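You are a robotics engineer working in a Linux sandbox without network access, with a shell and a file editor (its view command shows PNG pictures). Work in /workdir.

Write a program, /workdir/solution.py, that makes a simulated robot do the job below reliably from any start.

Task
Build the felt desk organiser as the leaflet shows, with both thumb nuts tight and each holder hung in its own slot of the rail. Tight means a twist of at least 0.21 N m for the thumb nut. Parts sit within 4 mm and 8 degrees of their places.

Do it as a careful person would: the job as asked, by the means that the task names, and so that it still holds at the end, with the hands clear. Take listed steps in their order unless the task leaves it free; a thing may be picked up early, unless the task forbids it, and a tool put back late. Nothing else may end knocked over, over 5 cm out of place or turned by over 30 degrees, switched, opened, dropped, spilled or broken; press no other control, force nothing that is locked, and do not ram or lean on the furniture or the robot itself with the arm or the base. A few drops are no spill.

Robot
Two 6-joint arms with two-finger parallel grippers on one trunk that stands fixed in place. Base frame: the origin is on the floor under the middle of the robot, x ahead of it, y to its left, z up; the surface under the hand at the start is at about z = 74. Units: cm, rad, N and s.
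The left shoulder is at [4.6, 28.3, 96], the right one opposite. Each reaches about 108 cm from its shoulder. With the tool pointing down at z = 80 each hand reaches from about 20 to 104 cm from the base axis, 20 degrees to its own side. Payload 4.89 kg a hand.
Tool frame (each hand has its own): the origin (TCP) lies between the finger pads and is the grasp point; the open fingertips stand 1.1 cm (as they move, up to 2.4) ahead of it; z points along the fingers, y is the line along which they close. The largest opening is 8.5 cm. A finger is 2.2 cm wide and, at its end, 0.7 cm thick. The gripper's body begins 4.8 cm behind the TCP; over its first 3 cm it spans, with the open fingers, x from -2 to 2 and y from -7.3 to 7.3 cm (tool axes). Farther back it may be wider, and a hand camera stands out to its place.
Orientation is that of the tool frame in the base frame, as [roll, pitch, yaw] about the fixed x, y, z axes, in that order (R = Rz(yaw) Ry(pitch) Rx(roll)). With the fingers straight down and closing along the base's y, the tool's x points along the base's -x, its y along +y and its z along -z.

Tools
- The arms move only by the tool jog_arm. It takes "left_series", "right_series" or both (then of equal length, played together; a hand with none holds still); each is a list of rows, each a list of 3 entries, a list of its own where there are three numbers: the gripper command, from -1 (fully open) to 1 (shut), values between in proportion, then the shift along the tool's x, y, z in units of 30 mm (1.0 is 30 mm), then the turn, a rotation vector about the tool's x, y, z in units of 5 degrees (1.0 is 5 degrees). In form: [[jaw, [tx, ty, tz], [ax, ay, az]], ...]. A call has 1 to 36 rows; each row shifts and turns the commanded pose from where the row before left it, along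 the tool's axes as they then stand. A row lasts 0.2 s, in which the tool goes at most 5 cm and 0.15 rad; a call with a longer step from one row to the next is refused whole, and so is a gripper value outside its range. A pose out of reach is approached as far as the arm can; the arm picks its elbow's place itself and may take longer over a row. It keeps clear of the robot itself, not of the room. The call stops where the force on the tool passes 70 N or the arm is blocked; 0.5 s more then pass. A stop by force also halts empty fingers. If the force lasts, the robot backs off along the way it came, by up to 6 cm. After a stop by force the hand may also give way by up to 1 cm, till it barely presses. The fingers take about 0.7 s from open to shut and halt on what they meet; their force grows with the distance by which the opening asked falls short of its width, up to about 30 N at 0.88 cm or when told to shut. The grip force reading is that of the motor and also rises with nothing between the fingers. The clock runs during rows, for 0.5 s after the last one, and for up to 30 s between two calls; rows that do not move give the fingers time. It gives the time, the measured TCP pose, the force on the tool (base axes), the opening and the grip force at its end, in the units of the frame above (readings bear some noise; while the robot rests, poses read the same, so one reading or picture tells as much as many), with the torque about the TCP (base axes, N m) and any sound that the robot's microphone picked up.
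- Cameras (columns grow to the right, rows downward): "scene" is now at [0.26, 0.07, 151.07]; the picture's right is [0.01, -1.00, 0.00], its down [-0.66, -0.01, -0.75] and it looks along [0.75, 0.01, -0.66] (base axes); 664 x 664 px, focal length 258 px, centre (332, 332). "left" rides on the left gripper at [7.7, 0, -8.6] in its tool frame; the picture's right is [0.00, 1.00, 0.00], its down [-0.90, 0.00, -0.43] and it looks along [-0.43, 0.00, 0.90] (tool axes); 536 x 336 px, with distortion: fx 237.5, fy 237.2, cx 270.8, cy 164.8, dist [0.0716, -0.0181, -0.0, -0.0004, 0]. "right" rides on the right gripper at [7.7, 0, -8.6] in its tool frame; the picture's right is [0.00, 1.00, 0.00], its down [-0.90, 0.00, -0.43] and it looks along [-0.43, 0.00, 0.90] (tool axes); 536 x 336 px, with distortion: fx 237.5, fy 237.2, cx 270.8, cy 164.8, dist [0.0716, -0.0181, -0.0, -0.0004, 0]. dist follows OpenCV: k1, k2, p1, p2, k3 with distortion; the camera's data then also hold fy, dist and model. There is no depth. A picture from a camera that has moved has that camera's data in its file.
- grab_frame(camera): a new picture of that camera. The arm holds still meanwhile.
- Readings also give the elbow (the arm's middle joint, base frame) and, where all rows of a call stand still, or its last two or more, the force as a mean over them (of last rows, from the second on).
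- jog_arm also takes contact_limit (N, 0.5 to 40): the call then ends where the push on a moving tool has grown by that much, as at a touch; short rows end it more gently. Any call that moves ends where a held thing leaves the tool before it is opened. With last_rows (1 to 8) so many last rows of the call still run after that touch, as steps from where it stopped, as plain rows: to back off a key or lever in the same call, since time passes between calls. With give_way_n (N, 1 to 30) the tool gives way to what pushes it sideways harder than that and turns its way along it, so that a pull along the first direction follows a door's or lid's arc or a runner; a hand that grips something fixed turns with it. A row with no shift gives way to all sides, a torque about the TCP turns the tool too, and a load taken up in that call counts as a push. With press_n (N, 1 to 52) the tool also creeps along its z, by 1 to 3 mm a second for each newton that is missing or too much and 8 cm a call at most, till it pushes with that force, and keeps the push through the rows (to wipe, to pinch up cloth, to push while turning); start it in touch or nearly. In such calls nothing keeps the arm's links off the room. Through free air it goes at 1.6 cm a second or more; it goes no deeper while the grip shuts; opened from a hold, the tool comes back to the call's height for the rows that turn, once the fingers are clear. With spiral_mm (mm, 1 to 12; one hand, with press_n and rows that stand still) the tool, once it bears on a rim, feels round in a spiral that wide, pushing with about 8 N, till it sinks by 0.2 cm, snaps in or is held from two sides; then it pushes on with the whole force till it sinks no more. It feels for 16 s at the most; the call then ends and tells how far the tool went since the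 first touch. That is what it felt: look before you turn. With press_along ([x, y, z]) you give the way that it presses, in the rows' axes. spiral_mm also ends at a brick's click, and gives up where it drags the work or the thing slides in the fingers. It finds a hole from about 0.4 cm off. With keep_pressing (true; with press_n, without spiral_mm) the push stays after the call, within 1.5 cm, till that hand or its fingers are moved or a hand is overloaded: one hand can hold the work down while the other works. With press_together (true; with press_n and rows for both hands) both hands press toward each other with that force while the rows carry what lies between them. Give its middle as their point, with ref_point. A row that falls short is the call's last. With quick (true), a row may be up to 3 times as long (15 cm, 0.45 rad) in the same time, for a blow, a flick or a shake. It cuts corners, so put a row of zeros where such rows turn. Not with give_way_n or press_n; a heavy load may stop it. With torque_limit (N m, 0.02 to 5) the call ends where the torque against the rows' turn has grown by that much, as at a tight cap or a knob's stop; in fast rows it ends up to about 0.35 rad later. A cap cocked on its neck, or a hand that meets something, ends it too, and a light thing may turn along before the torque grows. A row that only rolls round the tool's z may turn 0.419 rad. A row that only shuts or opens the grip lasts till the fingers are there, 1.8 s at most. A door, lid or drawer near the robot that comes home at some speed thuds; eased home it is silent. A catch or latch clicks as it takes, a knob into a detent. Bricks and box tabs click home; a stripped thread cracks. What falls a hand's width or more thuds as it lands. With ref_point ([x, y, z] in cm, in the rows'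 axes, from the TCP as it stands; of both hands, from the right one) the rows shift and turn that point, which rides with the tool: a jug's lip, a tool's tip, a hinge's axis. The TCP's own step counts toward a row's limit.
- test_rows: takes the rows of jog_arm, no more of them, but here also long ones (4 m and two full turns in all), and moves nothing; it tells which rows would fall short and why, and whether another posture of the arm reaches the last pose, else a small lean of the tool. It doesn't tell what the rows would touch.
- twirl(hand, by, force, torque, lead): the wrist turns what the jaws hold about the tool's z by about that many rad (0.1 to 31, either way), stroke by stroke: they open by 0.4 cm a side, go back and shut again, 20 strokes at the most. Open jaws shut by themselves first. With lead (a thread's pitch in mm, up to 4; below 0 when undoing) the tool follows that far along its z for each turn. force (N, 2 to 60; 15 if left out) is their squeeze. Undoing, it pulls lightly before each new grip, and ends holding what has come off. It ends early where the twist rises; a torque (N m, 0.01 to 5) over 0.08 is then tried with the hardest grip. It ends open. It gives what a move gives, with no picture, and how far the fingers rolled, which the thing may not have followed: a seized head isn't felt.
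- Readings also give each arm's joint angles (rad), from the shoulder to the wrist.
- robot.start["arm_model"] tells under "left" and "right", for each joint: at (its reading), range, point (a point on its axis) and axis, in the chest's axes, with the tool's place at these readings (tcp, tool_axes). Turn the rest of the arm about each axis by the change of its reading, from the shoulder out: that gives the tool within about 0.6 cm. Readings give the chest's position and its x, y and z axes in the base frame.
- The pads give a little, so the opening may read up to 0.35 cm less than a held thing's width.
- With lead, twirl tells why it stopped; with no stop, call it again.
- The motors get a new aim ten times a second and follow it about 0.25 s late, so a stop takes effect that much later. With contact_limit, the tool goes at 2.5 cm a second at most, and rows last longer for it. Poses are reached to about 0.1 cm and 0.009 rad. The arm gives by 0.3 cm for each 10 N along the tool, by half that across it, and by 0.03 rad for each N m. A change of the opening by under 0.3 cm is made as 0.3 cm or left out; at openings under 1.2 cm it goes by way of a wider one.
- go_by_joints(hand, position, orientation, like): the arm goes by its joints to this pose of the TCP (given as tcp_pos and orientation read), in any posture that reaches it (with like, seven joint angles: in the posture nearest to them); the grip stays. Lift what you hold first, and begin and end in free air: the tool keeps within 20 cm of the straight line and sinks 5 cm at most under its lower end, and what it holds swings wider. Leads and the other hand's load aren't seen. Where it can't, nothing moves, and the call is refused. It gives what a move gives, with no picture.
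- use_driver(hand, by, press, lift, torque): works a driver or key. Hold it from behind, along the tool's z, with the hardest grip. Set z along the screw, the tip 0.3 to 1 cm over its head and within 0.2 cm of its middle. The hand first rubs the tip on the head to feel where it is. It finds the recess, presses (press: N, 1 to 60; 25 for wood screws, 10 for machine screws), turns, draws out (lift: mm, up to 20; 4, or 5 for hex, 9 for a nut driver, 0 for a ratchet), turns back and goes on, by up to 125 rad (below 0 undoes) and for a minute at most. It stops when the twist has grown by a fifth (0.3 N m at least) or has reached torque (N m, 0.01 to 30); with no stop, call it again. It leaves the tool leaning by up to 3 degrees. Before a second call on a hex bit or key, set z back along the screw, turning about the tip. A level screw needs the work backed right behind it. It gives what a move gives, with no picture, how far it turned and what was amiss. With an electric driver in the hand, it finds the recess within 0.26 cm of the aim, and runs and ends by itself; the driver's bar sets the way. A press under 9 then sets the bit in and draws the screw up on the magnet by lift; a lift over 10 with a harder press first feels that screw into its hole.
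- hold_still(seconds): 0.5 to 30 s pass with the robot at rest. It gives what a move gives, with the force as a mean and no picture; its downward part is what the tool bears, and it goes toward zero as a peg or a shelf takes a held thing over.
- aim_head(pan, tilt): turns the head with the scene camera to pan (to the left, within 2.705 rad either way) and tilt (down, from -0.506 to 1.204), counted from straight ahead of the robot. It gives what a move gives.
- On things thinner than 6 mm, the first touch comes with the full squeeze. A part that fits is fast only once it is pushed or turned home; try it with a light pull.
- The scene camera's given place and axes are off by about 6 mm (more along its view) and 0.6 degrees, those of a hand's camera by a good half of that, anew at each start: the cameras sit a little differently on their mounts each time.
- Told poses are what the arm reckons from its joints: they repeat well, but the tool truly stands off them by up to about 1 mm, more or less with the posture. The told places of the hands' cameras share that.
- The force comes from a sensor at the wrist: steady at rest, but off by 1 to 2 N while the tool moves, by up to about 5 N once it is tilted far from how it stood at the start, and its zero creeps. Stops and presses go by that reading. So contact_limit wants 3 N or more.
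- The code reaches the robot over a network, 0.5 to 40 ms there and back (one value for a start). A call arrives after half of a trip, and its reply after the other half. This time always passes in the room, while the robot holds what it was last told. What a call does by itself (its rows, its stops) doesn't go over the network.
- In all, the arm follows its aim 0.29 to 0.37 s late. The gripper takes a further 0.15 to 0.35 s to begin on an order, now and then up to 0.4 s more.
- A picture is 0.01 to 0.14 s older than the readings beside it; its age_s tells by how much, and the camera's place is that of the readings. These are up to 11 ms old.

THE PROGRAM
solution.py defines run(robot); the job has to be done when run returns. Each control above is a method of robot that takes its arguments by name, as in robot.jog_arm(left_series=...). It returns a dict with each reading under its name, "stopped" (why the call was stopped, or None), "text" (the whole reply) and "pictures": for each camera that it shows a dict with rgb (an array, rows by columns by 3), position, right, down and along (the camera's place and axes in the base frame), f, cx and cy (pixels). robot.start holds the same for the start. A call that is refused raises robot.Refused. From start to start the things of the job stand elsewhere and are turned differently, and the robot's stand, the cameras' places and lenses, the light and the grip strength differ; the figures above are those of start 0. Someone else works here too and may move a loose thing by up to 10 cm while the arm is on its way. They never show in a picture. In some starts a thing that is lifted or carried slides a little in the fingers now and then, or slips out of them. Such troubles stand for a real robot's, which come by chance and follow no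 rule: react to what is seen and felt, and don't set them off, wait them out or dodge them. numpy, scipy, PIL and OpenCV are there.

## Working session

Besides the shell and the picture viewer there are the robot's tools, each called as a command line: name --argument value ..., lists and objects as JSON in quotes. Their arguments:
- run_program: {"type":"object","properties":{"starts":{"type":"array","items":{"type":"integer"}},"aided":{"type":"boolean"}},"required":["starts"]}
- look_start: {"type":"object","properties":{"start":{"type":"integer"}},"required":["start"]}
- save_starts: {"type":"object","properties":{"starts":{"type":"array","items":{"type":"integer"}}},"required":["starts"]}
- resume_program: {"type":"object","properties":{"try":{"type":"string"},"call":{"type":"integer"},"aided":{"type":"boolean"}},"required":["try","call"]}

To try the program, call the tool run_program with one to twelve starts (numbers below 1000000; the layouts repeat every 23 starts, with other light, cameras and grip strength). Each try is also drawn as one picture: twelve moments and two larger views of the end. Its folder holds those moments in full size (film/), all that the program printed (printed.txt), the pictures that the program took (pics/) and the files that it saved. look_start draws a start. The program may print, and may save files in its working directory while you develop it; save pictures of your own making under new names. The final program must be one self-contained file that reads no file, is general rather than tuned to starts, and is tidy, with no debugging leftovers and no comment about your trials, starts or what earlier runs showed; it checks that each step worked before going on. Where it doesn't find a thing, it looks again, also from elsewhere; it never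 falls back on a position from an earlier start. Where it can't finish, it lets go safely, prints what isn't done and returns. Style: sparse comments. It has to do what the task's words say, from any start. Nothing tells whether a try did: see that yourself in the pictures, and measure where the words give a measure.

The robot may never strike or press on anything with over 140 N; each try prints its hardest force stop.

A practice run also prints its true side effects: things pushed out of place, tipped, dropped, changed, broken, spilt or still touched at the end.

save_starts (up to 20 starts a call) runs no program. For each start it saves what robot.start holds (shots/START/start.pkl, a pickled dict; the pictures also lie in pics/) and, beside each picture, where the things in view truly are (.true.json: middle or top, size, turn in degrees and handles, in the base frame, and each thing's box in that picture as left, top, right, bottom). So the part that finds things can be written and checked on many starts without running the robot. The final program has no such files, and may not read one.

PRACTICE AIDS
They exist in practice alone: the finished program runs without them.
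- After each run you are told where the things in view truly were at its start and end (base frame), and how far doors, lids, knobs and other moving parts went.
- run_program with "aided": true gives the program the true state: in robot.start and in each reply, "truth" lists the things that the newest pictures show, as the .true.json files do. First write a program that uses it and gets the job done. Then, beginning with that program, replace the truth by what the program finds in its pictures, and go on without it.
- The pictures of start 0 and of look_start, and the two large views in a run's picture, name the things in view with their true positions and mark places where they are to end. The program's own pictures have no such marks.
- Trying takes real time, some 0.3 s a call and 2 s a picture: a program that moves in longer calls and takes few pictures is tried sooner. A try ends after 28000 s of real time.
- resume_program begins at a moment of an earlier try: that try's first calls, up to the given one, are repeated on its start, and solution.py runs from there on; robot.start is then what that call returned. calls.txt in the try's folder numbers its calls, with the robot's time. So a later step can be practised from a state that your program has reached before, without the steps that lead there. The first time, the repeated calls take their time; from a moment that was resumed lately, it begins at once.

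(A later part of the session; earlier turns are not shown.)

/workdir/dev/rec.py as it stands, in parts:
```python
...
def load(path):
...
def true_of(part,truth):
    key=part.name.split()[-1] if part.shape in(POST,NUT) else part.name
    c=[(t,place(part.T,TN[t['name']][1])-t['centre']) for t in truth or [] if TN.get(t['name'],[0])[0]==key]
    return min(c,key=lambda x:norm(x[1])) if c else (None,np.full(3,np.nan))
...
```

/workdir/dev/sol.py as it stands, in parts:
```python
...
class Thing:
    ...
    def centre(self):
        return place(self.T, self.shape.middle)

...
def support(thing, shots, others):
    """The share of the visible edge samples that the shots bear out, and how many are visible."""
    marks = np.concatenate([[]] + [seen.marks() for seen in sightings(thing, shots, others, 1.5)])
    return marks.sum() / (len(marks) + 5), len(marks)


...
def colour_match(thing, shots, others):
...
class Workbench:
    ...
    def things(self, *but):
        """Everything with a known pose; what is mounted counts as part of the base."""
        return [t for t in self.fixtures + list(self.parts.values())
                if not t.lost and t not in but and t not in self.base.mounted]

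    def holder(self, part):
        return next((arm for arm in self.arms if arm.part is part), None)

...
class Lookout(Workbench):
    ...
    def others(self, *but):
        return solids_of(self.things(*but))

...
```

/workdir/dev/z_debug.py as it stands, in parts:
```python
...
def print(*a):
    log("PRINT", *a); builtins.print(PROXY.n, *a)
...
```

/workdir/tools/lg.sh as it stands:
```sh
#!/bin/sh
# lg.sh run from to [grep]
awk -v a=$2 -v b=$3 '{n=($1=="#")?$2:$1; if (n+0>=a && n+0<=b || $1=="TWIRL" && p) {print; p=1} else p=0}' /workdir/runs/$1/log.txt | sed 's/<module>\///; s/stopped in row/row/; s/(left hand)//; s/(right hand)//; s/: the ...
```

View /workdir/view/a.png

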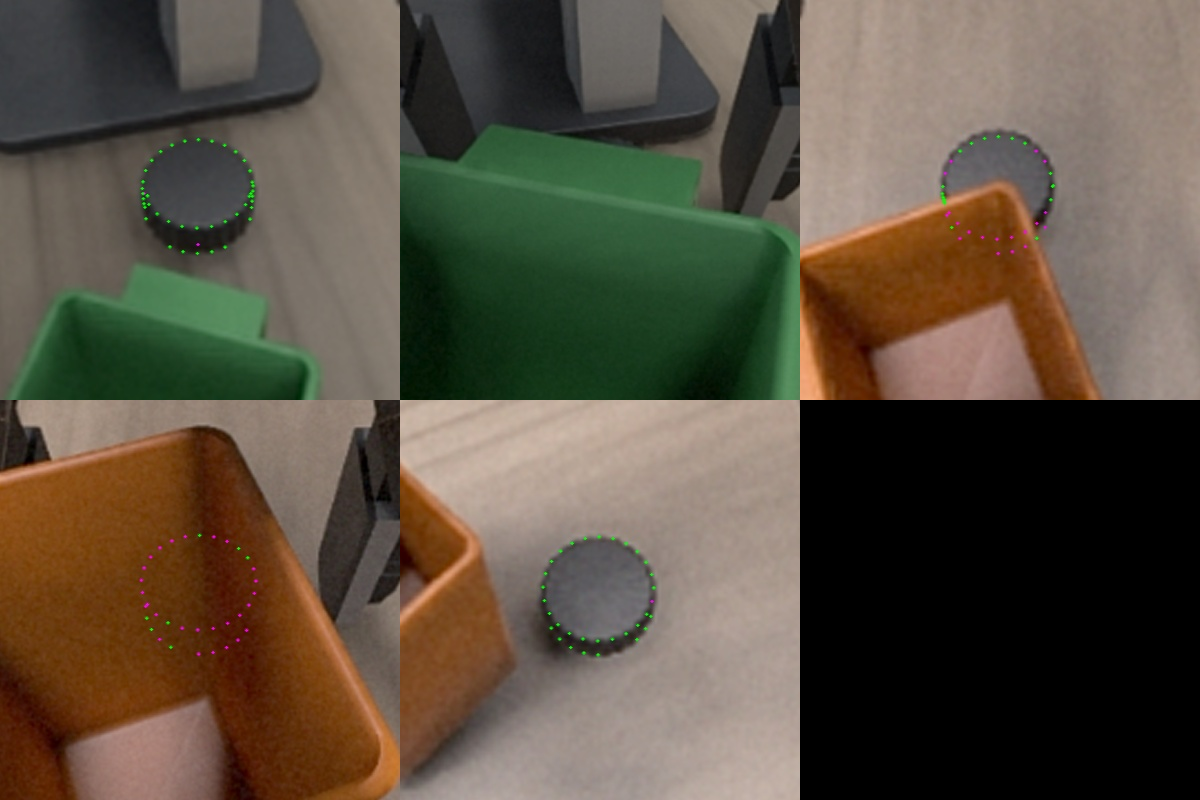

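```bash
cd /workdir; cat tools/tr.py; python tools/tr.py 032_start69 "pen cup" "first nut" | head -60; grep -n "pen cup" runs/032_start69/log.txt | cut -c1-220 | head -40; cat runs/032_start69/printed.txt
```

```text
import sys,json,glob
# tr.py RUN name... : true places over time (from the pictures' truth in refit records)
import pickle
r=sys.argv[1]; last={}
for f in sorted(glob.glob(f'/workdir/runs/{r}/refit_*.pkl')+glob.glob(f'/workdir/runs/{r}/confirm_*.pkl'),key=lambda f:f[-8:]):
    d=pickle.load(open(f,'rb'))
    for t in d['truth'] or []:
        if any(n in t['name'] for n in sys.argv[2:]):
            cur=(t['centre'],t['yaw'],t['tilt'])
            if last.get(t['name'])!=cur: print(f[-8:-4],t['name'],*cur); last[t['name']]=cur
0046 pen cup [77.5, -34.7, 77.7] -103.0 0
0163 pen cup [79.1, -44.6, 77.7] -44.0 0
0186 pen cup [82.4, -42.2, 77.7] -70.0 0
0420 pen cup [86.7, -41.7, 76.2] -145.0 83
0711 pen cup [77.3, 8.9, 83.5] -94.0 2
0724 pen cup [78.2, 8.9, 81.7] -95.0 1
0729 pen cup [78.5, 9.0, 81.2] -94.0 4
29:# 52   pen cup [77.2, -34.6, 77.7] merit 0.77 err[0.04, -0.02, 0.05] yaw-103.5/-103.0 tilt0.0/0
507:# 666 plan pen cup right mount cost 2.3 tool z[0.25, -0.06, -0.97] x[-0.94, 0.23, -0.26] at [0.0, -2.4, 6.9]
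511:# 672 refit pen cup n1 seen [0.03] moved [0.0, 0.0, 0.0] 0.0deg err[-9.16, 6.98, 1.55] yaw-103.5/-145.0 tilt0.0/83
512:# 672 PRINT the pen cup is not where it was
520:# 691 confirm pen cup 0.55 leaning False at [86.7, -41.6, 76.5] merit 0.55 err[0.02, 0.11, -0.09] yaw-144.0/-145.0 tilt83.0/83
521:# 691 plan pen cup right mount cost 3.6 tool z[-0.23, 0.32, -0.92] x[-0.54, 0.74, 0.39] at [0.0, -4.1, 2.5]
524:# 695 refit pen cup n1 seen [0.82] moved [0.02, -0.06, 0.03] 0.1deg err[0.04, 0.05, -0.06] yaw-144.2/-145.0 tilt83.0/83
527:# 698 refit pen cup n1 seen [0.61] moved [-0.03, -0.01, 0.0] 0.1deg err[0.01, 0.04, -0.06] yaw-144.2/-145.0 tilt83.0/83
535:# 711 refit pen cup n3 seen [0.63, 0.64] moved [0.29, -0.04, -0.26] 1.3deg err[0.03, 0.06, 0.0] yaw-93.9/-94.0 tilt1.2/2 base moved [-0.07, 0.03, -0.0] 0.17deg err[-0.1, 0.04, 0.05] yaw-94.3/-94.0 tilt0.0/0 off [0.07
544:# 724 refit pen cup n3 seen [0.61, 0.67] moved [-0.06, 0.01, 0.01] 0.6deg err[0.02, 0.1, -0.02] yaw-94.3/-95.0 tilt0.7/1 base moved [0.04, -0.01, -0.0] 0.00deg err[-0.06, 0.04, 0.05] yaw-94.3/-94.0 tilt0.0/0 off [-0.
548:# 729 refit pen cup n2 seen [0.56, 0.77] moved [-0.03, 0.1, -0.15] 0.4deg err[-0.03, 0.04, -0.02] yaw-94.3/-94.0 tilt4.1/4 base moved [-0.12, -0.13, -0.0] 0.01deg err[-0.18, -0.09, 0.05] yaw-94.3/-94.0 tilt0.0/0 off 
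557:# 741 refit pen cup n3 seen [0.67, 0.69] moved [-0.06, -0.05, 0.01] 0.4deg err[-0.05, 0.08, -0.01] yaw-93.9/-94.0 tilt4.2/4 base moved [0.0, 0.02, -0.0] 0.05deg err[-0.1, 0.03, 0.05] yaw-94.1/-94.0 tilt0.0/0 off [-0.
144 the second post slipped out of the right hand
167 the second post lies another way round
171 the second post lies another way round
175 the second post lies another way round
179 the second post lies another way round
375 the first nut was not where the fingers came down
401 the first nut was not where the fingers came down
570 the marker pocket slipped out of the left hand
672 the pen cup is not where it was
747 The organiser is built.
calls 747 clock 1559 wall 2571 cpu 129 MB 399
```

```bash
cd /workdir; cat dev/z_debug.py; cat dev/rec.py
```

```text
# ---- development only ----
import re, pickle, traceback, time, builtins
RESUME = None
LIMIT = 1500
LOG = open("log.txt", "w") if __name__ != "sol" else None
TN={'organiser base':('base',(0,-1.85,9.05)),'wide felt panel':('wide panel',(0,0,3.6)),'narrow felt panel':('narrow panel',(0,0,2.5)),'slotted rail':('rail',(0,-.38,1.2)),'top bar':('top bar',(0,0,.5)),
 'pen cup':('pen cup',(0,-1.7,3.75)),'clip dish':('clip dish',(0,-1.6,1.6)),'marker pocket':('marker pocket',(0,-1.02,2.75)),'cable hook':('cable hook',(0,-1.3,2.5)),'grooved post':('post',(.4,0,7.65)),'thumb nut':('nut',(0,0,.8))}
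def r_(v, n=2): return np.round(np.asarray(v, float), n).tolist()
class Proxy:
    def __init__(s, robot): s.r, s.n, s.start, s.Refused, s.truth, s.clock = robot, 0, robot.start, robot.Refused, None, 0
    def __getattr__(s, name):
        def call(**k):
            if s.n > LIMIT: raise RuntimeError("call limit")
            o = getattr(s.r, name)(**k)
            if name == "test_rows":
                s.n += 1
                if "fall short" in o["text"]: LOG.write(f"  {s.n} TEST " + re.sub(r"(\d+, )+", "..", o["text"])[:200] + "\n")
                return o
            s.text = o["text"]; s.n += 1; s.clock = o.get("clock", s.clock)
            if name == "grab_frame": s.truth = o.get("truth"); return o
            who = [f.name for f in traceback.extract_stack()[:-1] if f.name not in ("jog", "call", "persist", "build", "run", "w", "advance", "mount", "<module>", "glide", "_run_code")][-2:]
            hs = [h for h in ("left", "right") if h + "_series" in k or k.get("hand") == h or name == "hold_still" and o[h + "_opening"] < 8]
            LOG.write(f"  {s.n} t{s.clock:.0f} {'/'.join(who)} " + " ".join(f"{h[0]} p{r_(o[h+'_tcp_pos'])} F{r_(o[h+'_ft_force'],1)} M{r_(o[h+'_moment'])} w{o[h+'_opening']}" for h in hs)
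                      + (f" STOP {o['stopped']}" if o["stopped"] else "") + (f" HEARD {o['heard']}" if o.get("heard") else "") + "\n"); LOG.flush()
            if name == "twirl": LOG.write("TWIRL " + " | ".join(l for l in o["text"].split("\n") if not l.startswith(("left_", "right_", "chest", "head"))) + "\n")
            return o
        return call
def log(*a):
    LOG.write(f"# {PROXY.n} " + " ".join(map(str, a)) + "\n"); LOG.flush()
def print(*a):
    log("PRINT", *a); builtins.print(PROXY.n, *a)
def vs_truth(part):
    out = ""
    key = part.name.split()[-1] if part.shape in (POST, NUT) else part.name
    c = [(t, place(part.T, TN[t["name"]][1]) - t["centre"]) for t in PROXY.truth or [] if TN.get(t["name"], [0])[0] == key]
    if c:
        t, e = min(c, key=lambda x: norm(x[1]))
        out = f" err{r_(e)} yaw{np.degrees(np.arctan2(part.T[1,0],part.T[0,0])):.1f}/{t['yaw']} tilt{np.degrees(np.arccos(min(1,part.T[2,2]))):.1f}/{t['tilt']}"
    return out
def overlay(shots, things, others, centre, name, size):
    ims = []
    for shot in shots[-6:]:
        half = int(np.clip(size * 237 / norm(shot.eye - centre), 40, 170)); sc = 200 / half
        o = shot.project(np.array([centre], float))[0][0].round() - half
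        im = cv2.warpAffine((255 * (shot.image / 255) ** .7).astype("uint8"), np.array([[sc, 0, -o[0] * sc], [0, sc, -o[1] * sc]], float), (400, 400), flags=cv2.INTER_CUBIC)
        for t in things:
            for f in sightings(t, [shot], others + solids_of([x for x in things if x is not t]), 1.5):
                for q, off, g in zip((f.uv - o) * sc, f.offset, f.strength):
                    cv2.circle(im, (int(q[0] * 16), int(q[1] * 16)), 16, (0, 255, 0) if g > 6 and abs(off) < .8 else (255, 0, 255), -1, cv2.LINE_AA, 4)
        ims.append(im[::-1, ::-1] if shot.R[2, 1] > 0 else im)
    if ims: cv2.imwrite(f"ov_{PROXY.n:04d}_{name.replace(' ', '_')}.jpg", np.hstack(ims)[:, :, ::-1])
def state(s):
    return dict(n=PROXY.n, parts={n: (p.T, p.lost) for n, p in s.parts.items()}, mounted=[p.name for p in s.base.mounted], table=s.table, bare=None if s.bare is None else s.bare.astype("f2"), site=s.site, tight=[p.name for p in s.tight],
                fixtures=[(t.name, t.T, [tuple(np.c_[t.shape.corners.min(0), t.shape.corners.max(0)].ravel())]) for t in s.fixtures],
                arms=[(a.camera.error, a.camera.wood, a.asked, a.part and a.part.name, a.hold, a.span, a.T, a.width) for a in s.arms])
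def record(s, kind, part, shots, **more):
    for h in shots:
        if not hasattr(h, "png"): h.png = cv2.imencode(".png", h.image.astype("uint8"))[1]
    pickle.dump(dict(state(s), part=part.name, truth=PROXY.truth, shots=[(h.told, h.png, h.focal, h.centre, h.lens, h.camera is s.right.camera, h.wood, h.arms.T, h.arms.size) for h in shots], **more), open(f"{kind}_{PROXY.n:04d}.pkl", "wb"))
SEEN, _track = [], track
def track(*a):
    r = _track(*a); SEEN.append(r[1]); return r
class Debug(Builder):
    def is_caught(s, arm):
        r = super().is_caught(arm); log("caught", r, r_(s.offset(arm.part)[0])); return r
    def refit(s, part, shots, with_base=False, doubt=None):
        T0, B0 = part.T, s.base.T
        record(s, "refit", part, shots, with_base=with_base, doubt=doubt)
        SEEN.clear()
        v = super().refit(part, shots, with_base, doubt)
        extra = f" base moved {r_(s.base.T[:3,3]-B0[:3,3])} {apart(B0,s.base.T)[1]:.2f}deg{vs_truth(s.base)} off {r_(s.offset(part)[0])} {s.offset(part)[1]:.1f}" if with_base else ""
        log(f"refit {part.name} n{len(shots)} seen {r_(SEEN)} moved {r_(part.centre()-place(T0,part.shape.middle))} {apart(T0,part.T)[1]:.1f}deg{vs_truth(part)}{extra}")
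        overlay(shots, [part] + [s.base] * with_base, s.others(part, *[s.base] * with_base), part.centre(), part.name, part.shape.radius + 3)
        return v
    def jog(s, paths, **k):
        r = super().jog(paths, **k)
        if r == "it fell short":
            for a, p in paths.items(): log("SHORT", a.name, r_(p[-1][:3, 3]), r_(a.T[:3, 3]), r_(a.posture(p[-1])[:2]), "")
        return r
    def confirm(s, part, leaning=False):
        T0 = part.T
        ok = super().confirm(part, leaning)
        record(s, "confirm", part, part.shots[:8], leaning=leaning, T0=T0)
        log(f"confirm {part.name} {ok:.2f} leaning {leaning} at {r_(part.centre(),1)} merit {merit(part, part.shots[:2], s.others(part)):.2f}{vs_truth(part)}")
        overlay(part.shots[:2], [part], s.others(part), part.centre(), "c_" + part.name, part.shape.radius + 3)
        return ok
    def advance(s, plan):
        if plan.step:
            arm, g, act, _ = plan.step; T = plan.part.T @ plan.grasps.T[g]
            log(f"plan {plan.part.name} {arm.name} {act} cost {plan.cost:.1f} tool z{r_(T[:3,2])} x{r_(T[:3,0])} at {r_(plan.grasps.T[g][:3,3],1)}")
        return super().advance(plan)
    def survey(s):
        if RESUME:
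            st = pickle.load(open(RESUME, "rb")); PROXY.n = 0
            for n, (T, lost) in st["parts"].items(): s.parts[n].T, s.parts[n].lost = T, lost
            s.base.mounted = [s.parts[n] for n in st["mounted"]]; s.tight = {s.parts[n] for n in st.get("tight", ["first nut", "second nut"])}
            s.fixtures = [Thing(n, {"leaflet": LEAFLET, "peg holder": PEG_HOLDER, "slotted holder": SLOTTED_HOLDER}.get(n) or fixture_shape(b), T) for n, T, b in st["fixtures"]]
            s.table, s.bare, s.site = st["table"], st["bare"], st["site"]
            for a, (e, w, asked, part, hold, span, *_) in zip(s.arms, st["arms"]):
                a.camera.error, a.camera.wood, a.asked, a.part, a.hold, a.span = e, w, asked, s.parts.get(part), hold, span
            return
        super().survey()
        log("survey", [(t.name, r_(t.centre(), 0)) for t in s.fixtures], [r_(a.camera.error, 3) for a in s.arms])
        for p in s.parts.values(): log(f"  {p.name} {r_(p.centre(),1)} merit {merit(p, p.shots, s.others(p)):.2f}{vs_truth(p)}")
    def prepare(s):
        return True if s.base.mounted else super().prepare()
    def persist(s, step, *needed):
        def w():
            pickle.dump(state(s), open(f"st_{PROXY.n:04d}.pkl", "wb"))
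            return step()
        return super().persist(w, *needed)
_Builder, _run = Builder, run
def run(robot):
    global PROXY, Builder
    PROXY, Builder = Proxy(robot), Debug
    t0, c0 = time.time(), time.process_time()
    try: _run(PROXY)
    except Exception: log(traceback.format_exc()); builtins.print(traceback.format_exc()[-900:])
    builtins.print(f"calls {PROXY.n} clock {PROXY.clock:.0f} wall {time.time()-t0:.0f} cpu {time.process_time()-c0:.0f} MB {__import__('resource').getrusage(0).ru_maxrss//1024}")
from data import *
import sol
START=pickle.load(open('/workdir/shots/0/start.pkl','rb'))
def load(path):
    st=pickle.load(open(path if path[0]=='/' else '/workdir/runs/'+path,'rb'))
    class R: start=START
    s=Builder(R)
    for n,(T,lost) in st['parts'].items(): s.parts[n].T,s.parts[n].lost=T,lost
    s.base.mounted=[s.parts[n] for n in st['mounted']]
    s.fixtures=[Thing(n,{"leaflet":LEAFLET,"peg holder":PEG_HOLDER,"slotted holder":SLOTTED_HOLDER}.get(n) or fixture_shape(b),T) for n,T,b in st['fixtures']]
    s.table,s.bare,s.site=st['table'],st['bare'],st['site']
    for a,(e,w,asked,part,hold,span,T,width,*_) in zip(s.arms,st['arms']):
        a.camera.error,a.camera.wood,a.asked,a.part,a.hold,a.span,a.T,a.aim,a.width=e,w,asked,s.parts.get(part),hold,span,T,T,width
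    for a in s.arms:
        if a.part: a.grip(a.part,inv(a.hold),a.span)
    shots=[]
    for told,png,focal,centre,lens,right,wood,aT,aS in st.get('shots',[]):
        pic=dict(right=told[:3,0],down=told[:3,1],along=told[:3,2],position=told[:3,3],rgb=cv2.imdecode(png,1),f=focal[0],fy=focal[1],cx=centre[0],cy=centre[1],dist=lens)
        h=Shot(pic,s.arms[right].camera,Solids(aT,aS)); h.wood=wood; shots.append(h)
    return s,s.parts.get(st.get('part')),shots,st
def true_of(part,truth):
    key=part.name.split()[-1] if part.shape in(POST,NUT) else part.name
    c=[(t,place(part.T,TN[t['name']][1])-t['centre']) for t in truth or [] if TN.get(t['name'],[0])[0]==key]
    return min(c,key=lambda x:norm(x[1])) if c else (None,np.full(3,np.nan))
def zoom(shot,things,others,centre,size,px=500,dots=True):
    half=float(np.clip(size*237/norm(shot.eye-centre),15,200)); sc=px/2/half
    o=shot.project(np.array([centre],float))[0][0].round()-half
    im=cv2.warpAffine((255*(shot.image/255)**.7).astype('uint8'),np.array([[sc,0,-o[0]*sc],[0,sc,-o[1]*sc]],float),(px,px),flags=cv2.INTER_CUBIC)
    for t in things if dots else []:
        for f in sightings(t,[shot],others+solids_of([x for x in things if x is not t]),1.5):
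            for q,off,g in zip((f.uv-o)*sc,f.offset,f.strength):
                cv2.circle(im,(int(q[0]*16),int(q[1]*16)),20,(0,255,0) if g>6 and abs(off)<.8 else (255,0,255),-1,cv2.LINE_AA,4)
    return im[::-1,::-1] if shot.R[2,1]>0 else im
def show(ims,cols): grid(ims,cols,'/workdir/view/a.png')
def ortho(h,T,o,u,v,ru,rv,sc=45,gamma=.8):
    a,b=np.meshgrid(ru[0]+np.arange(int((ru[1]-ru[0])*sc))/sc,rv[1]-np.arange(int((rv[1]-rv[0])*sc))/sc)
    P=carry(T,(np.array(o)+a[...,None]*u+b[...,None]*v).reshape(-1,3)); uv=h.project(P)[0].reshape(a.shape+(2,))
    im=sample(h.image,uv[...,0],uv[...,1],cv2.INTER_CUBIC).clip(0,255); im=(255*(im/255)**gamma).astype('uint8').copy()
    for x in range(int(np.ceil(ru[0])),int(ru[1])+1):
        for y in range(int(np.ceil(rv[0])),int(rv[1])+1): cv2.circle(im,(int((x-ru[0])*sc),int((rv[1]-y)*sc)),1+(y==0 or x%5==0),(0,255,255),-1)
    return im
```

```bash
cd /workdir; f(){ tools/lg.sh $1 $2 $3 . 2>/dev/null | grep -v TEST | sed 's/base moved[^e]*e[^e]*err/B err/' | cut -c1-200; }; f 032_start69 52 70; f 032_start69 138 195; python tools/tr.py 032_start69 "post" "nut" | head -40
```

```text
# 52 confirm second nut 0.45 leaning False at [73.1,-5.2,74.8] merit 0.45 err[-0.05,0.03,-0.0] yaw-175.9/82.0 tilt0.0/0
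# 52 survey [('leaflet',[114.0,-5.0,85.0]),('leaflet',[113.0,-72.0,85.0]),('peg holder',[95.0,-32.0,76.0]),('slotted holder',[88.0,33.0,75.0]),('stranger',[84.0,-66.0,75.0])] [[0.255,0.533,-0.361,-0.0
# 52   base [88.2,-3.3,74.4] merit 0.82 err[0.02,0.05,0.05] yaw-98.6/-99.0 tilt0.0/0
# 52   wide panel [87.7,37.2,78.2] merit 0.79 err[-0.06,0.21,-0.17] yaw2.8/3.0 tilt0.0/0
# 52   narrow panel [87.9,32.7,77.2] merit 0.71 err[-0.06,0.06,-0.07] yaw2.9/3.0 tilt0.0/0
# 52   top bar [78.8,20.5,74.5] merit 0.78 err[0.01,0.11,0.0] yaw179.7/0.0 tilt0.0/0
# 52   rail [88.2,27.8,76.0] merit 0.83 err[-0.0,0.08,0.02] yaw2.8/3.0 tilt0.0/0
# 52   first post [94.1,-35.3,83.5] merit 0.79 err[0.04,-0.0,0.06] yaw-96.3/-97.0 tilt0.0/0
# 52   second post [94.9,-28.8,83.5] merit 0.80 err[-0.0,-0.04,0.06] yaw-96.6/-97.0 tilt0.0/0
# 52   pen cup [77.2,-34.6,77.7] merit 0.77 err[0.04,-0.02,0.05] yaw-103.5/-103.0 tilt0.0/0
# 52   clip dish [70.0,12.6,75.6] merit 0.77 err[-0.06,0.1,0.0] yaw167.8/168.0 tilt0.0/0
# 52   marker pocket [67.9,-16.5,76.8] merit 0.70 err[-0.01,-0.02,0.05] yaw174.5/174.0 tilt0.0/0
# 52   cable hook [69.2,3.0,76.5] merit 0.79 err[0.0,0.11,-0.0] yaw-14.1/-14.0 tilt0.0/0
# 52   first nut [63.9,-31.3,74.8] merit 0.77 err[0.04,-0.05,-0.0] yaw175.0/176.0 tilt0.0/0
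# 52   second nut [73.1,-5.2,74.8] merit 0.72 err[-0.05,0.03,-0.0] yaw-175.9/82.0 tilt0.0/0
# 52 plan second nut right set down cost 7.1 tool z[0.0,-0.0,-1.0] x[0.44,0.9,-0.0] at [0.0,0.0,2.8]
  54 t102 take/travel r p[73.16,-5.12,86.77] F[0.5,0.2,-0.6] M[-0.04,0.09,-0.01] w8.51
  55 t103 take/jaws r p[73.16,-5.13,86.78] F[0.4,0.5,-0.9] M[-0.06,0.05,-0.01] w5.85
# 56 refit second nut n1 seen [0.84] moved [-0.01,0.02,0.0] 0.0deg err[-0.06,0.05,-0.0] yaw-175.9/82.0 tilt0.0/0
  57 t105 prepare/take r p[73.11,-5.13,81.77] F[0.8,0.0,0.1] M[0.01,0.1,0.01] w5.85
  58 t108 prepare/take r p[73.1,-5.13,76.86] F[0.6,0.8,0.2] M[-0.1,0.09,0.0] w5.81
# 59 refit second nut n1 seen [0.68] moved [0.0,-0.02,-0.0] 0.0deg err[-0.06,0.03,-0.0] yaw-175.9/82.0 tilt0.0/0
  60 t110 take/jaws r p[73.11,-5.14,76.85] F[0.7,0.7,0.4] M[-0.09,0.09,0.0] w2.74
  61 t111 lift/draw_out r p[73.12,-5.14,78.37] F[0.4,-0.1,-0.6] M[0.03,0.04,0.0] w2.74
  63 t117 set_down/travel r p[80.99,-46.99,78.71] F[0.4,0.4,-0.3] M[-0.06,0.06,-0.01] w2.74
# 64 refit second nut n1 seen [0.83] moved [-0.03,-0.02,-0.08] 1.4deg err[-0.04,0.09,0.0] yaw-150.3/107.0 tilt1.4/0
  65 t118 prepare/set_down r p[80.97,-46.9,77.48] F[0.8,0.4,0.0] M[-0.05,0.1,0.01] w2.74
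  66 t121 prepare/set_down r p[81.07,-46.89,76.87] F[0.5,0.3,0.6] M[-0.06,0.06,0.0] w2.74 STOP row 11  limit
  67 t122 let_go/jaws r p[81.06,-46.89,76.87] F[0.5,0.3,0.1] M[-0.05,0.05,0.0] w3.63
  68 t125 let_go/back_off r p[81.08,-46.78,81.81] F[0.7,0.4,-0.5] M[-0.04,0.09,0.0] w3.63
  69 t128 drag/jaws l p[49.98,42.05,110.06] F[-0.5,-0.2,-0.8] M[0.03,-0.08,0.02] w4.03
  138 t245 mount_all/take r p[93.65,-38.93,90.93] F[-1.8,0.2,0.3] M[-0.07,-0.21,-0.13] w5.25
  139 t248 mount_all/take r p[94.03,-36.47,86.58] F[-1.3,-0.4,0.0] M[0.04,-0.15,-0.09] w5.25
# 140 refit second post n1 seen [0.57] moved [-0.0,-0.04,-0.0] 0.1deg err[0.02,0.02,0.08] yaw-96.5/-97.0 tilt0.0/0
  141 t250 take/jaws r p[94.03,-36.47,86.58] F[-1.4,-0.1,0.3] M[0.0,-0.17,-0.09] w2.18
  142 t252 lift/draw_out r p[94.08,-36.44,90.09] F[-1.9,0.1,-2.1] M[0.03,-0.22,-0.15] w2.18
  144 t256 insert/travel r p[76.75,-26.06,98.76] F[-0.2,-1.4,-0.1] M[0.18,-0.03,-0.12] w1.37 STOP row 18 : the held thing left the tool; the commanded pose is now the measured one HEARD thud
# 144 PRINT the second post slipped out of the right hand
# 163 confirm second post 0.66 leaning False at [75.9,-35.1,75.1] merit 0.66 err[-0.01,-0.09,-0.0] yaw-15.0/-15.0 tilt90.0/90
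# 163 plan second post right mount cost 3.1 tool z[0.18,0.68,-0.71] x[0.18,0.68,0.71] at [0.4,1.6,13.1]
  165 t285 take/travel r p[72.69,-47.04,83.76] F[-3.1,0.1,0.6] M[-0.08,-0.29,-0.31] w8.51
  166 t286 take/jaws r p[72.7,-47.06,83.73] F[-3.1,0.3,0.7] M[-0.12,-0.28,-0.31] w5.85
# 167 refit second post n1 seen [0.76] moved [-0.01,0.11,0.0] 0.0deg err[-0.02,0.03,0.0] yaw-15.0/-15.0 tilt90.0/90
# 167 PRINT the second post lies another way round
# 167 plan second post right set down cost 10.7 tool z[-0.07,-0.25,-0.97] x[-0.25,-0.93,0.26] at [0.4,-1.7,13.9]
  169 t295 take/travel r p[78.22,-26.41,86.5] F[1.3,-0.1,0.1] M[0.04,0.16,-0.05] w5.85
  170 t296 take/jaws r p[78.23,-26.41,86.49] F[1.3,0.1,-0.1] M[0.01,0.16,-0.05] w5.85
# 171 refit second post n1 seen [0.76] moved [0.05,0.12,0.0] 0.0deg err[0.03,0.06,0.0] yaw-15.1/-15.0 tilt90.0/90
# 171 PRINT the second post lies another way round
# 171 plan second post right mount cost 3.1 tool z[0.18,0.68,-0.71] x[0.18,0.68,0.71] at [0.4,1.6,13.1]
  173 t305 take/travel r p[72.68,-46.98,83.69] F[-3.3,0.5,0.0] M[-0.05,-0.31,-0.34] w5.85
  174 t306 take/jaws r p[72.68,-46.99,83.68] F[-2.9,0.2,0.4] M[-0.07,-0.25,-0.29] w5.85
# 175 refit second post n1 seen [0.76] moved [-0.03,0.0,0.0] 0.1deg err[-0.01,0.02,-0.0] yaw-15.0/-15.0 tilt90.0/90
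# 175 PRINT the second post lies another way round
# 175 plan second post right set down cost 10.7 tool z[-0.07,-0.25,-0.97] x[-0.25,-0.93,0.26] at [0.4,-1.7,13.9]
  177 t315 take/travel r p[78.2,-26.41,86.48] F[1.4,0.0,0.2] M[0.01,0.18,-0.06] w5.85
  178 t316 take/jaws r p[78.2,-26.42,86.47] F[0.9,0.0,0.1] M[0.02,0.12,-0.04] w5.85
# 179 refit second post n1 seen [0.74] moved [0.02,0.09,0.0] 0.0deg err[0.01,0.05,0.0] yaw-15.1/-15.0 tilt90.0/90
# 179 PRINT the second post lies another way round
# 179 plan second post right mount cost 3.1 tool z[0.18,0.68,-0.71] x[0.18,0.68,0.71] at [0.4,1.6,13.1]
  181 t324 take/travel r p[72.66,-46.99,83.72] F[-3.4,0.4,-0.4] M[-0.02,-0.31,-0.33] w5.85
  182 t325 take/jaws r p[72.67,-46.99,83.71] F[-3.4,0.5,-0.2] M[-0.04,-0.32,-0.34] w5.85
# 183 refit second post n1 seen [0.73] moved [-0.02,-0.01,0.0] 0.1deg err[-0.0,0.02,-0.0] yaw-15.0/-15.0 tilt90.0/90
  184 t327 mount_all/take r p[73.61,-43.59,80.2] F[-2.9,-0.8,0.2] M[0.06,-0.26,-0.25] w5.81
  185 t330 mount_all/take r p[74.54,-40.25,76.66] F[-3.5,-0.3,0.4] M[-0.03,-0.32,-0.32] w5.81
# 186 refit second post n1 seen [0.76] moved [0.0,-0.0,0.0] 0.0deg err[0.0,0.02,0.0] yaw-15.0/-15.0 tilt90.0/90
  187 t332 take/jaws r p[74.54,-40.25,76.67] F[-3.5,-0.3,1.0] M[0.11,-0.34,-0.23] w2.81
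  188 t337 lift/draw_out r p[74.51,-40.31,85.65] F[-3.2,0.0,-1.4] M[-0.05,-0.27,-0.32] w2.81
  190 t344 insert/travel r p[77.7,-16.38,106.53] F[-1.8,2.4,0.2] M[-0.25,-0.01,-0.21] w2.81
0046 grooved post [94.9, -28.8, 83.4] -97.0 0
0046 grooved post [94.1, -35.3, 83.4] -97.0 0
0046 thumb nut [63.9, -31.2, 74.8] 176.0 0
0046 thumb nut [73.2, -5.2, 74.8] 82.0 0
0052 grooved post [94.9, -28.8, 83.4] -97.0 0
0052 grooved post [94.1, -35.3, 83.4] -97.0 0
0052 thumb nut [63.9, -31.2, 74.8] 176.0 0
0052 thumb nut [73.2, -5.2, 74.8] 82.0 0
0056 grooved post [94.9, -28.8, 83.4] -97.0 0
0056 grooved post [94.1, -35.3, 83.4] -97.0 0
0056 thumb nut [63.9, -31.2, 74.8] 176.0 0
0056 thumb nut [73.2, -5.2, 74.8] 82.0 0
0059 grooved post [94.9, -28.8, 83.4] -97.0 0
0059 thumb nut [63.9, -31.2, 74.8] 176.0 0
0059 thumb nut [73.2, -5.2, 74.8] 82.0 0
0064 thumb nut [63.9, -31.2, 74.8] 176.0 0
0064 thumb nut [81.0, -47.1, 76.6] 107.0 0
0076 grooved post [94.1, -35.3, 83.4] -97.0 0
0076 thumb nut [63.9, -31.2, 74.8] 176.0 0
0076 thumb nut [81.1, -47.0, 74.8] 107.0 0
0087 grooved post [94.9, -28.8, 83.4] -97.0 0
0087 grooved post [94.1, -35.3, 83.4] -97.0 0
0087 thumb nut [63.9, -31.2, 74.8] 176.0 0
0087 thumb nut [81.1, -47.0, 74.8] 107.0 0
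0093 grooved post [94.9, -28.8, 83.4] -97.0 0
0093 grooved post [94.1, -35.3, 83.4] -97.0 0
0093 thumb nut [63.9, -31.2, 74.8] 176.0 0
0093 thumb nut [81.1, -47.0, 74.8] 107.0 0
0096 grooved post [94.9, -28.8, 83.4] -97.0 0
0096 grooved post [94.1, -35.3, 83.4] -97.0 0
0096 thumb nut [63.9, -31.2, 74.8] 176.0 0
0096 thumb nut [81.1, -47.0, 74.8] 107.0 0
0108 grooved post [81.8, 13.6, 101.0] -95.0 1
0108 grooved post [94.1, -35.3, 83.4] -97.0 0
0108 thumb nut [63.9, -31.2, 74.8] 176.0 0
0108 thumb nut [81.1, -47.0, 74.8] 107.0 0
0127 grooved post [81.8, 13.6, 82.7] -94.0 0
0127 grooved post [94.1, -35.3, 83.4] -97.0 0
0127 thumb nut [63.9, -31.2, 74.8] 176.0 0
0127 thumb nut [81.1, -47.0, 74.8] 107.0 0
```

View /workdir/runs/032_start69/film.png

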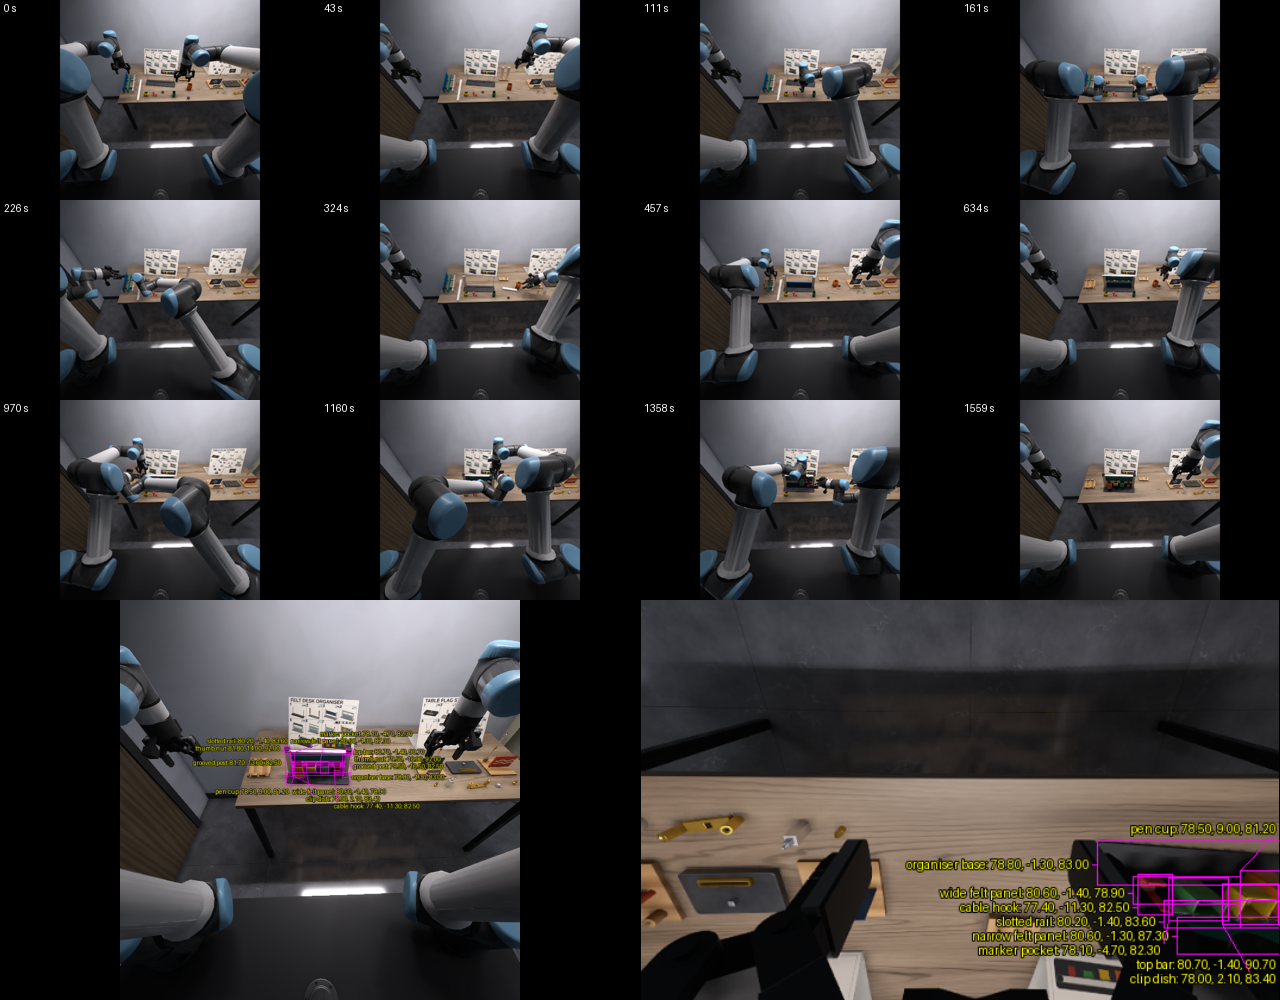

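```bash
cd /workdir/dev; export OMP_NUM_THREADS=1 OPENBLAS_NUM_THREADS=1; cat > nb.py <<'E'
from rec import *
import glob,sys
rows=[]
for run in sys.argv[2:]:
    for f in sorted(glob.glob(f'/workdir/runs/{run}/refit_*.pkl')+glob.glob(f'/workdir/runs/{run}/confirm_*.pkl'),key=lambda f:f[-8:]):
        st=pickle.load(open(f,'rb'))
        if 'refit' in f and len(st['shots'])!=1 or not st['truth']: continue
        b,part,shots,st=load(f)
        if 'confirm' in f: shots=shots[:6] if st['n']>60 else shots[:2]
        for p in b.things(part):
            if p in b.fixtures or b.holder(p) or p is b.base: continue
            t,e=true_of(p,st['truth'])
            share,count=support(p,shots,b.others(p))
            if count<8: continue
            col=colour_match(p,shots,b.others(p))
            d=min(norm(s.eye-p.centre()) for s in shots)
            rows.append((run,f[-16:],p.name,len(shots),count,share,col,d,norm(e),norm(p.centre()[:2]-part.centre()[:2])))
pickle.dump(rows,open(sys.argv[1],'wb'))
E
(timeout 550 python nb.py nb1.pkl 032_start69 032_start73 032_start87 032_start88 032_start89 &
timeout 550 python nb.py nb2.pkl 032_start91 032_start70 032_start72 032_start74 032_start81; wait)
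python - <<E
import pickle,numpy as np
rows=pickle.load(open('nb1.pkl','rb'))+pickle.load(open('nb2.pkl','rb'))
print(len(rows))
bad=[r for r in rows if r[8]>0.8]
print('moved',len(bad))
for r in bad: print(r[:5],np.round(r[5:],2))
print('low')
for r in sorted([r for r in rows if not r[8]>0.8 and r[4]>=20],key=lambda r:r[5])[:50]: print(r[:5],np.round(r[5:],2))
E
```

```text
721
moved 17
('032_start69', 'confirm_0163.pkl', 'pen cup', 6, 510) [ 0.03  0.02 16.55 10.    1.36]
('032_start69', '9/refit_0167.pkl', 'pen cup', 1, 118) [ 0.    0.   22.68 10.    1.36]
('032_start69', '9/refit_0171.pkl', 'pen cup', 1, 75) [ 0.05  0.   19.63 10.    1.36]
('032_start69', '9/refit_0175.pkl', 'pen cup', 1, 118) [ 0.    0.   22.63 10.    1.3 ]
('032_start69', '9/refit_0179.pkl', 'pen cup', 1, 75) [ 0.03  0.   19.61 10.    1.34]
('032_start69', '9/refit_0183.pkl', 'pen cup', 1, 118) [ 0.    0.   22.68 10.    1.3 ]
('032_start69', '9/refit_0186.pkl', 'pen cup', 1, 103) [1.000e-02 0.000e+00 1.277e+01 8.920e+00 1.320e+00]
('032_start69', '9/refit_0371.pkl', 'pen cup', 1, 8) [ 0.    0.   19.04  8.92 12.92]
('032_start69', 'confirm_0394.pkl', 'pen cup', 6, 523) [3.000e-02 1.000e-02 1.616e+01 8.920e+00 1.352e+01]
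('032_start69', '9/refit_0398.pkl', 'pen cup', 1, 79) [ 0.    0.   20.7   8.92 13.52]
('032_start69', 'confirm_0420.pkl', 'pen cup', 6, 556) [6.000e-02 1.000e-02 2.074e+01 1.162e+01 1.486e+01]
('032_start69', '9/refit_0424.pkl', 'pen cup', 1, 119) [ 0.    0.   23.56 11.62 14.86]
('032_start69', '9/refit_0427.pkl', 'pen cup', 1, 11) [ 0.    0.   17.22 11.62 14.83]
('032_start69', '9/refit_0482.pkl', 'pen cup', 1, 26) [ 0.    0.   27.73 11.62 13.67]
('032_start69', '9/refit_0562.pkl', 'pen cup', 1, 34) [ 0.    0.   36.64 11.62 20.32]
('032_start69', 'confirm_0590.pkl', 'pen cup', 6, 416) [ 0.12  0.19 25.56 11.62 20.58]
('032_start69', '9/refit_0596.pkl', 'pen cup', 1, 38) [ 0.    0.   37.49 11.62 20.58]
low
('032_start74', '4/refit_0394.pkl', 'pen cup', 1, 24) [2.000e-02 6.500e-01 3.342e+01 2.200e-01 2.565e+01]
('032_start72', '2/refit_0390.pkl', 'marker pocket', 1, 28) [2.000e-02 7.400e-01 2.417e+01 1.200e-01 1.857e+01]
('032_start88', '8/refit_0068.pkl', 'second post', 1, 24) [0.03 0.   9.79 0.19 9.68]
('032_start74', '4/refit_0186.pkl', 'narrow panel', 1, 27) [ 0.03  0.48 13.79  0.05  4.41]
('032_start74', '4/refit_0183.pkl', 'narrow panel', 1, 62) [ 0.04  0.63 22.43  0.05  4.49]
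('032_start73', '3/refit_0049.pkl', 'marker pocket', 1, 24) [ 0.05  0.95 15.97  0.15 14.22]
('032_start74', '4/refit_0227.pkl', 'top bar', 1, 46) [ 0.05  0.97 15.61  0.08  8.5 ]
('032_start74', '4/refit_0085.pkl', 'pen cup', 1, 73) [ 0.06  0.85 24.85  0.22 15.96]
('032_start72', '2/refit_0123.pkl', 'second post', 1, 97) [ 0.07  0.91 17.14  0.17  6.46]
('032_start72', '2/refit_0201.pkl', 'rail', 1, 57) [ 0.07  0.48 24.95  0.19 14.99]
('032_start91', '1/refit_0252.pkl', 'top bar', 1, 42) [ 0.07  0.96 15.66  0.07  6.32]
('032_start91', '1/refit_0498.pkl', 'clip dish', 1, 41) [ 0.07  0.95 14.89  0.18  9.48]
('032_start87', '7/refit_0068.pkl', 'second post', 1, 91) [ 0.07  0.   17.23  0.08  6.42]
('032_start91', '1/refit_0069.pkl', 'cable hook', 1, 100) [ 0.07  0.89 13.26  0.21  9.43]
('032_start70', '0/refit_0347.pkl', 'cable hook', 1, 127) [0.08 0.95 9.67 0.17 9.15]
('032_start70', '0/refit_0347.pkl', 'pen cup', 1, 75) [0.09 0.97 7.91 0.18 8.33]
('032_start81', '1/refit_0182.pkl', 'narrow panel', 1, 28) [ 0.09  0.96 14.5   0.23  4.95]
('032_start81', '1/refit_0507.pkl', 'pen cup', 1, 112) [ 0.11  0.91 23.64  0.09 15.68]
('032_start88', '8/refit_0102.pkl', 'marker pocket', 1, 32) [ 0.11  0.92 18.31  0.19 13.84]
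('032_start88', '8/refit_0368.pkl', 'cable hook', 1, 27) [ 0.11  0.69 10.44  0.17 11.01]
('032_start72', '2/refit_0279.pkl', 'top bar', 1, 52) [ 0.12  0.96 16.28  0.12 11.29]
('032_start74', '4/refit_0438.pkl', 'clip dish', 1, 64) [ 0.12  0.98 16.6   0.2   8.67]
('032_start73', '3/refit_0291.pkl', 'top bar', 1, 51) [ 0.12  0.97 18.77  0.08 10.72]
('032_start73', '3/refit_0178.pkl', 'cable hook', 1, 33) [ 0.12  0.93 27.23  0.07 19.88]
('032_start72', '2/refit_0082.pkl', 'top bar', 1, 26) [ 0.13  0.86 40.52  0.12 31.22]
('032_start70', '0/refit_0071.pkl', 'first post', 1, 46) [0.14 0.   7.28 0.19 8.34]
('032_start91', '1/refit_0289.pkl', 'top bar', 1, 48) [ 0.14  0.93 18.02  0.07 11.15]
('032_start74', '4/refit_0491.pkl', 'marker pocket', 1, 26) [ 0.14  0.86 17.74  0.12 14.52]
('032_start91', '1/refit_0366.pkl', 'marker pocket', 1, 94) [0.14 0.98 6.51 0.07 6.93]
('032_start87', '7/refit_0326.pkl', 'pen cup', 1, 89) [0.14 0.95 9.8  0.12 8.15]
('032_start69', '9/refit_0264.pkl', 'top bar', 1, 44) [ 0.14  0.96 15.24  0.11 11.86]
('032_start72', '2/refit_0201.pkl', 'top bar', 1, 49) [ 0.15  0.88 19.67  0.12 15.33]
('032_start74', '4/refit_0183.pkl', 'top bar', 1, 108) [ 0.15  0.93 29.37  0.08 17.53]
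('032_start74', '4/refit_0291.pkl', 'top bar', 1, 99) [ 0.15  0.93 26.43  0.08 13.17]
('032_start89', '9/refit_0067.pkl', 'second nut', 1, 32) [ 0.15  0.92 11.97  0.04  8.14]
('032_start70', '0/refit_0061.pkl', 'cable hook', 1, 21) [ 0.15  0.94 20.81  0.08 13.53]
('032_start89', '9/refit_0352.pkl', 'cable hook', 1, 72) [0.16 0.9  9.25 0.02 7.35]
('032_start91', '1/refit_0393.pkl', 'marker pocket', 1, 116) [0.16 0.99 6.54 0.07 6.98]
('032_start72', '2/refit_0054.pkl', 'top bar', 1, 68) [ 0.16  0.93 29.97  0.12 19.9 ]
('032_start91', '1/refit_0052.pkl', 'cable hook', 1, 70) [ 0.16  0.93 22.59  0.21 15.65]
('032_start81', '1/refit_0510.pkl', 'clip dish', 1, 47) [ 0.16  0.89  8.43  0.25 11.25]
('032_start81', '1/refit_0143.pkl', 'narrow panel', 1, 38) [ 0.16  0.54 16.46  0.23  4.46]
('032_start74', '4/refit_0123.pkl', 'cable hook', 1, 126) [ 0.16  0.9  27.38  0.12 15.36]
('032_start72', '2/refit_0198.pkl', 'narrow panel', 1, 58) [ 0.16  0.76 22.63  0.1   4.54]
('032_start74', '4/refit_0224.pkl', 'top bar', 1, 70) [ 0.16  0.96 24.6   0.08  8.55]
('032_start70', '0/refit_0198.pkl', 'top bar', 1, 36) [ 0.16  0.87 21.61  0.04 14.5 ]
('032_start88', '8/refit_0516.pkl', 'pen cup', 1, 69) [0.16 0.99 9.17 0.21 9.67]
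('032_start74', '4/refit_0257.pkl', 'top bar', 1, 50) [ 0.17  0.9  13.46  0.08  3.74]
('032_start74', '4/refit_0605.pkl', 'marker pocket', 1, 30) [ 0.17  0.91 30.9   0.12 23.06]
('032_start73', '3/refit_0138.pkl', 'second post', 1, 97) [ 0.17  0.5  17.17  0.13  6.43]
```

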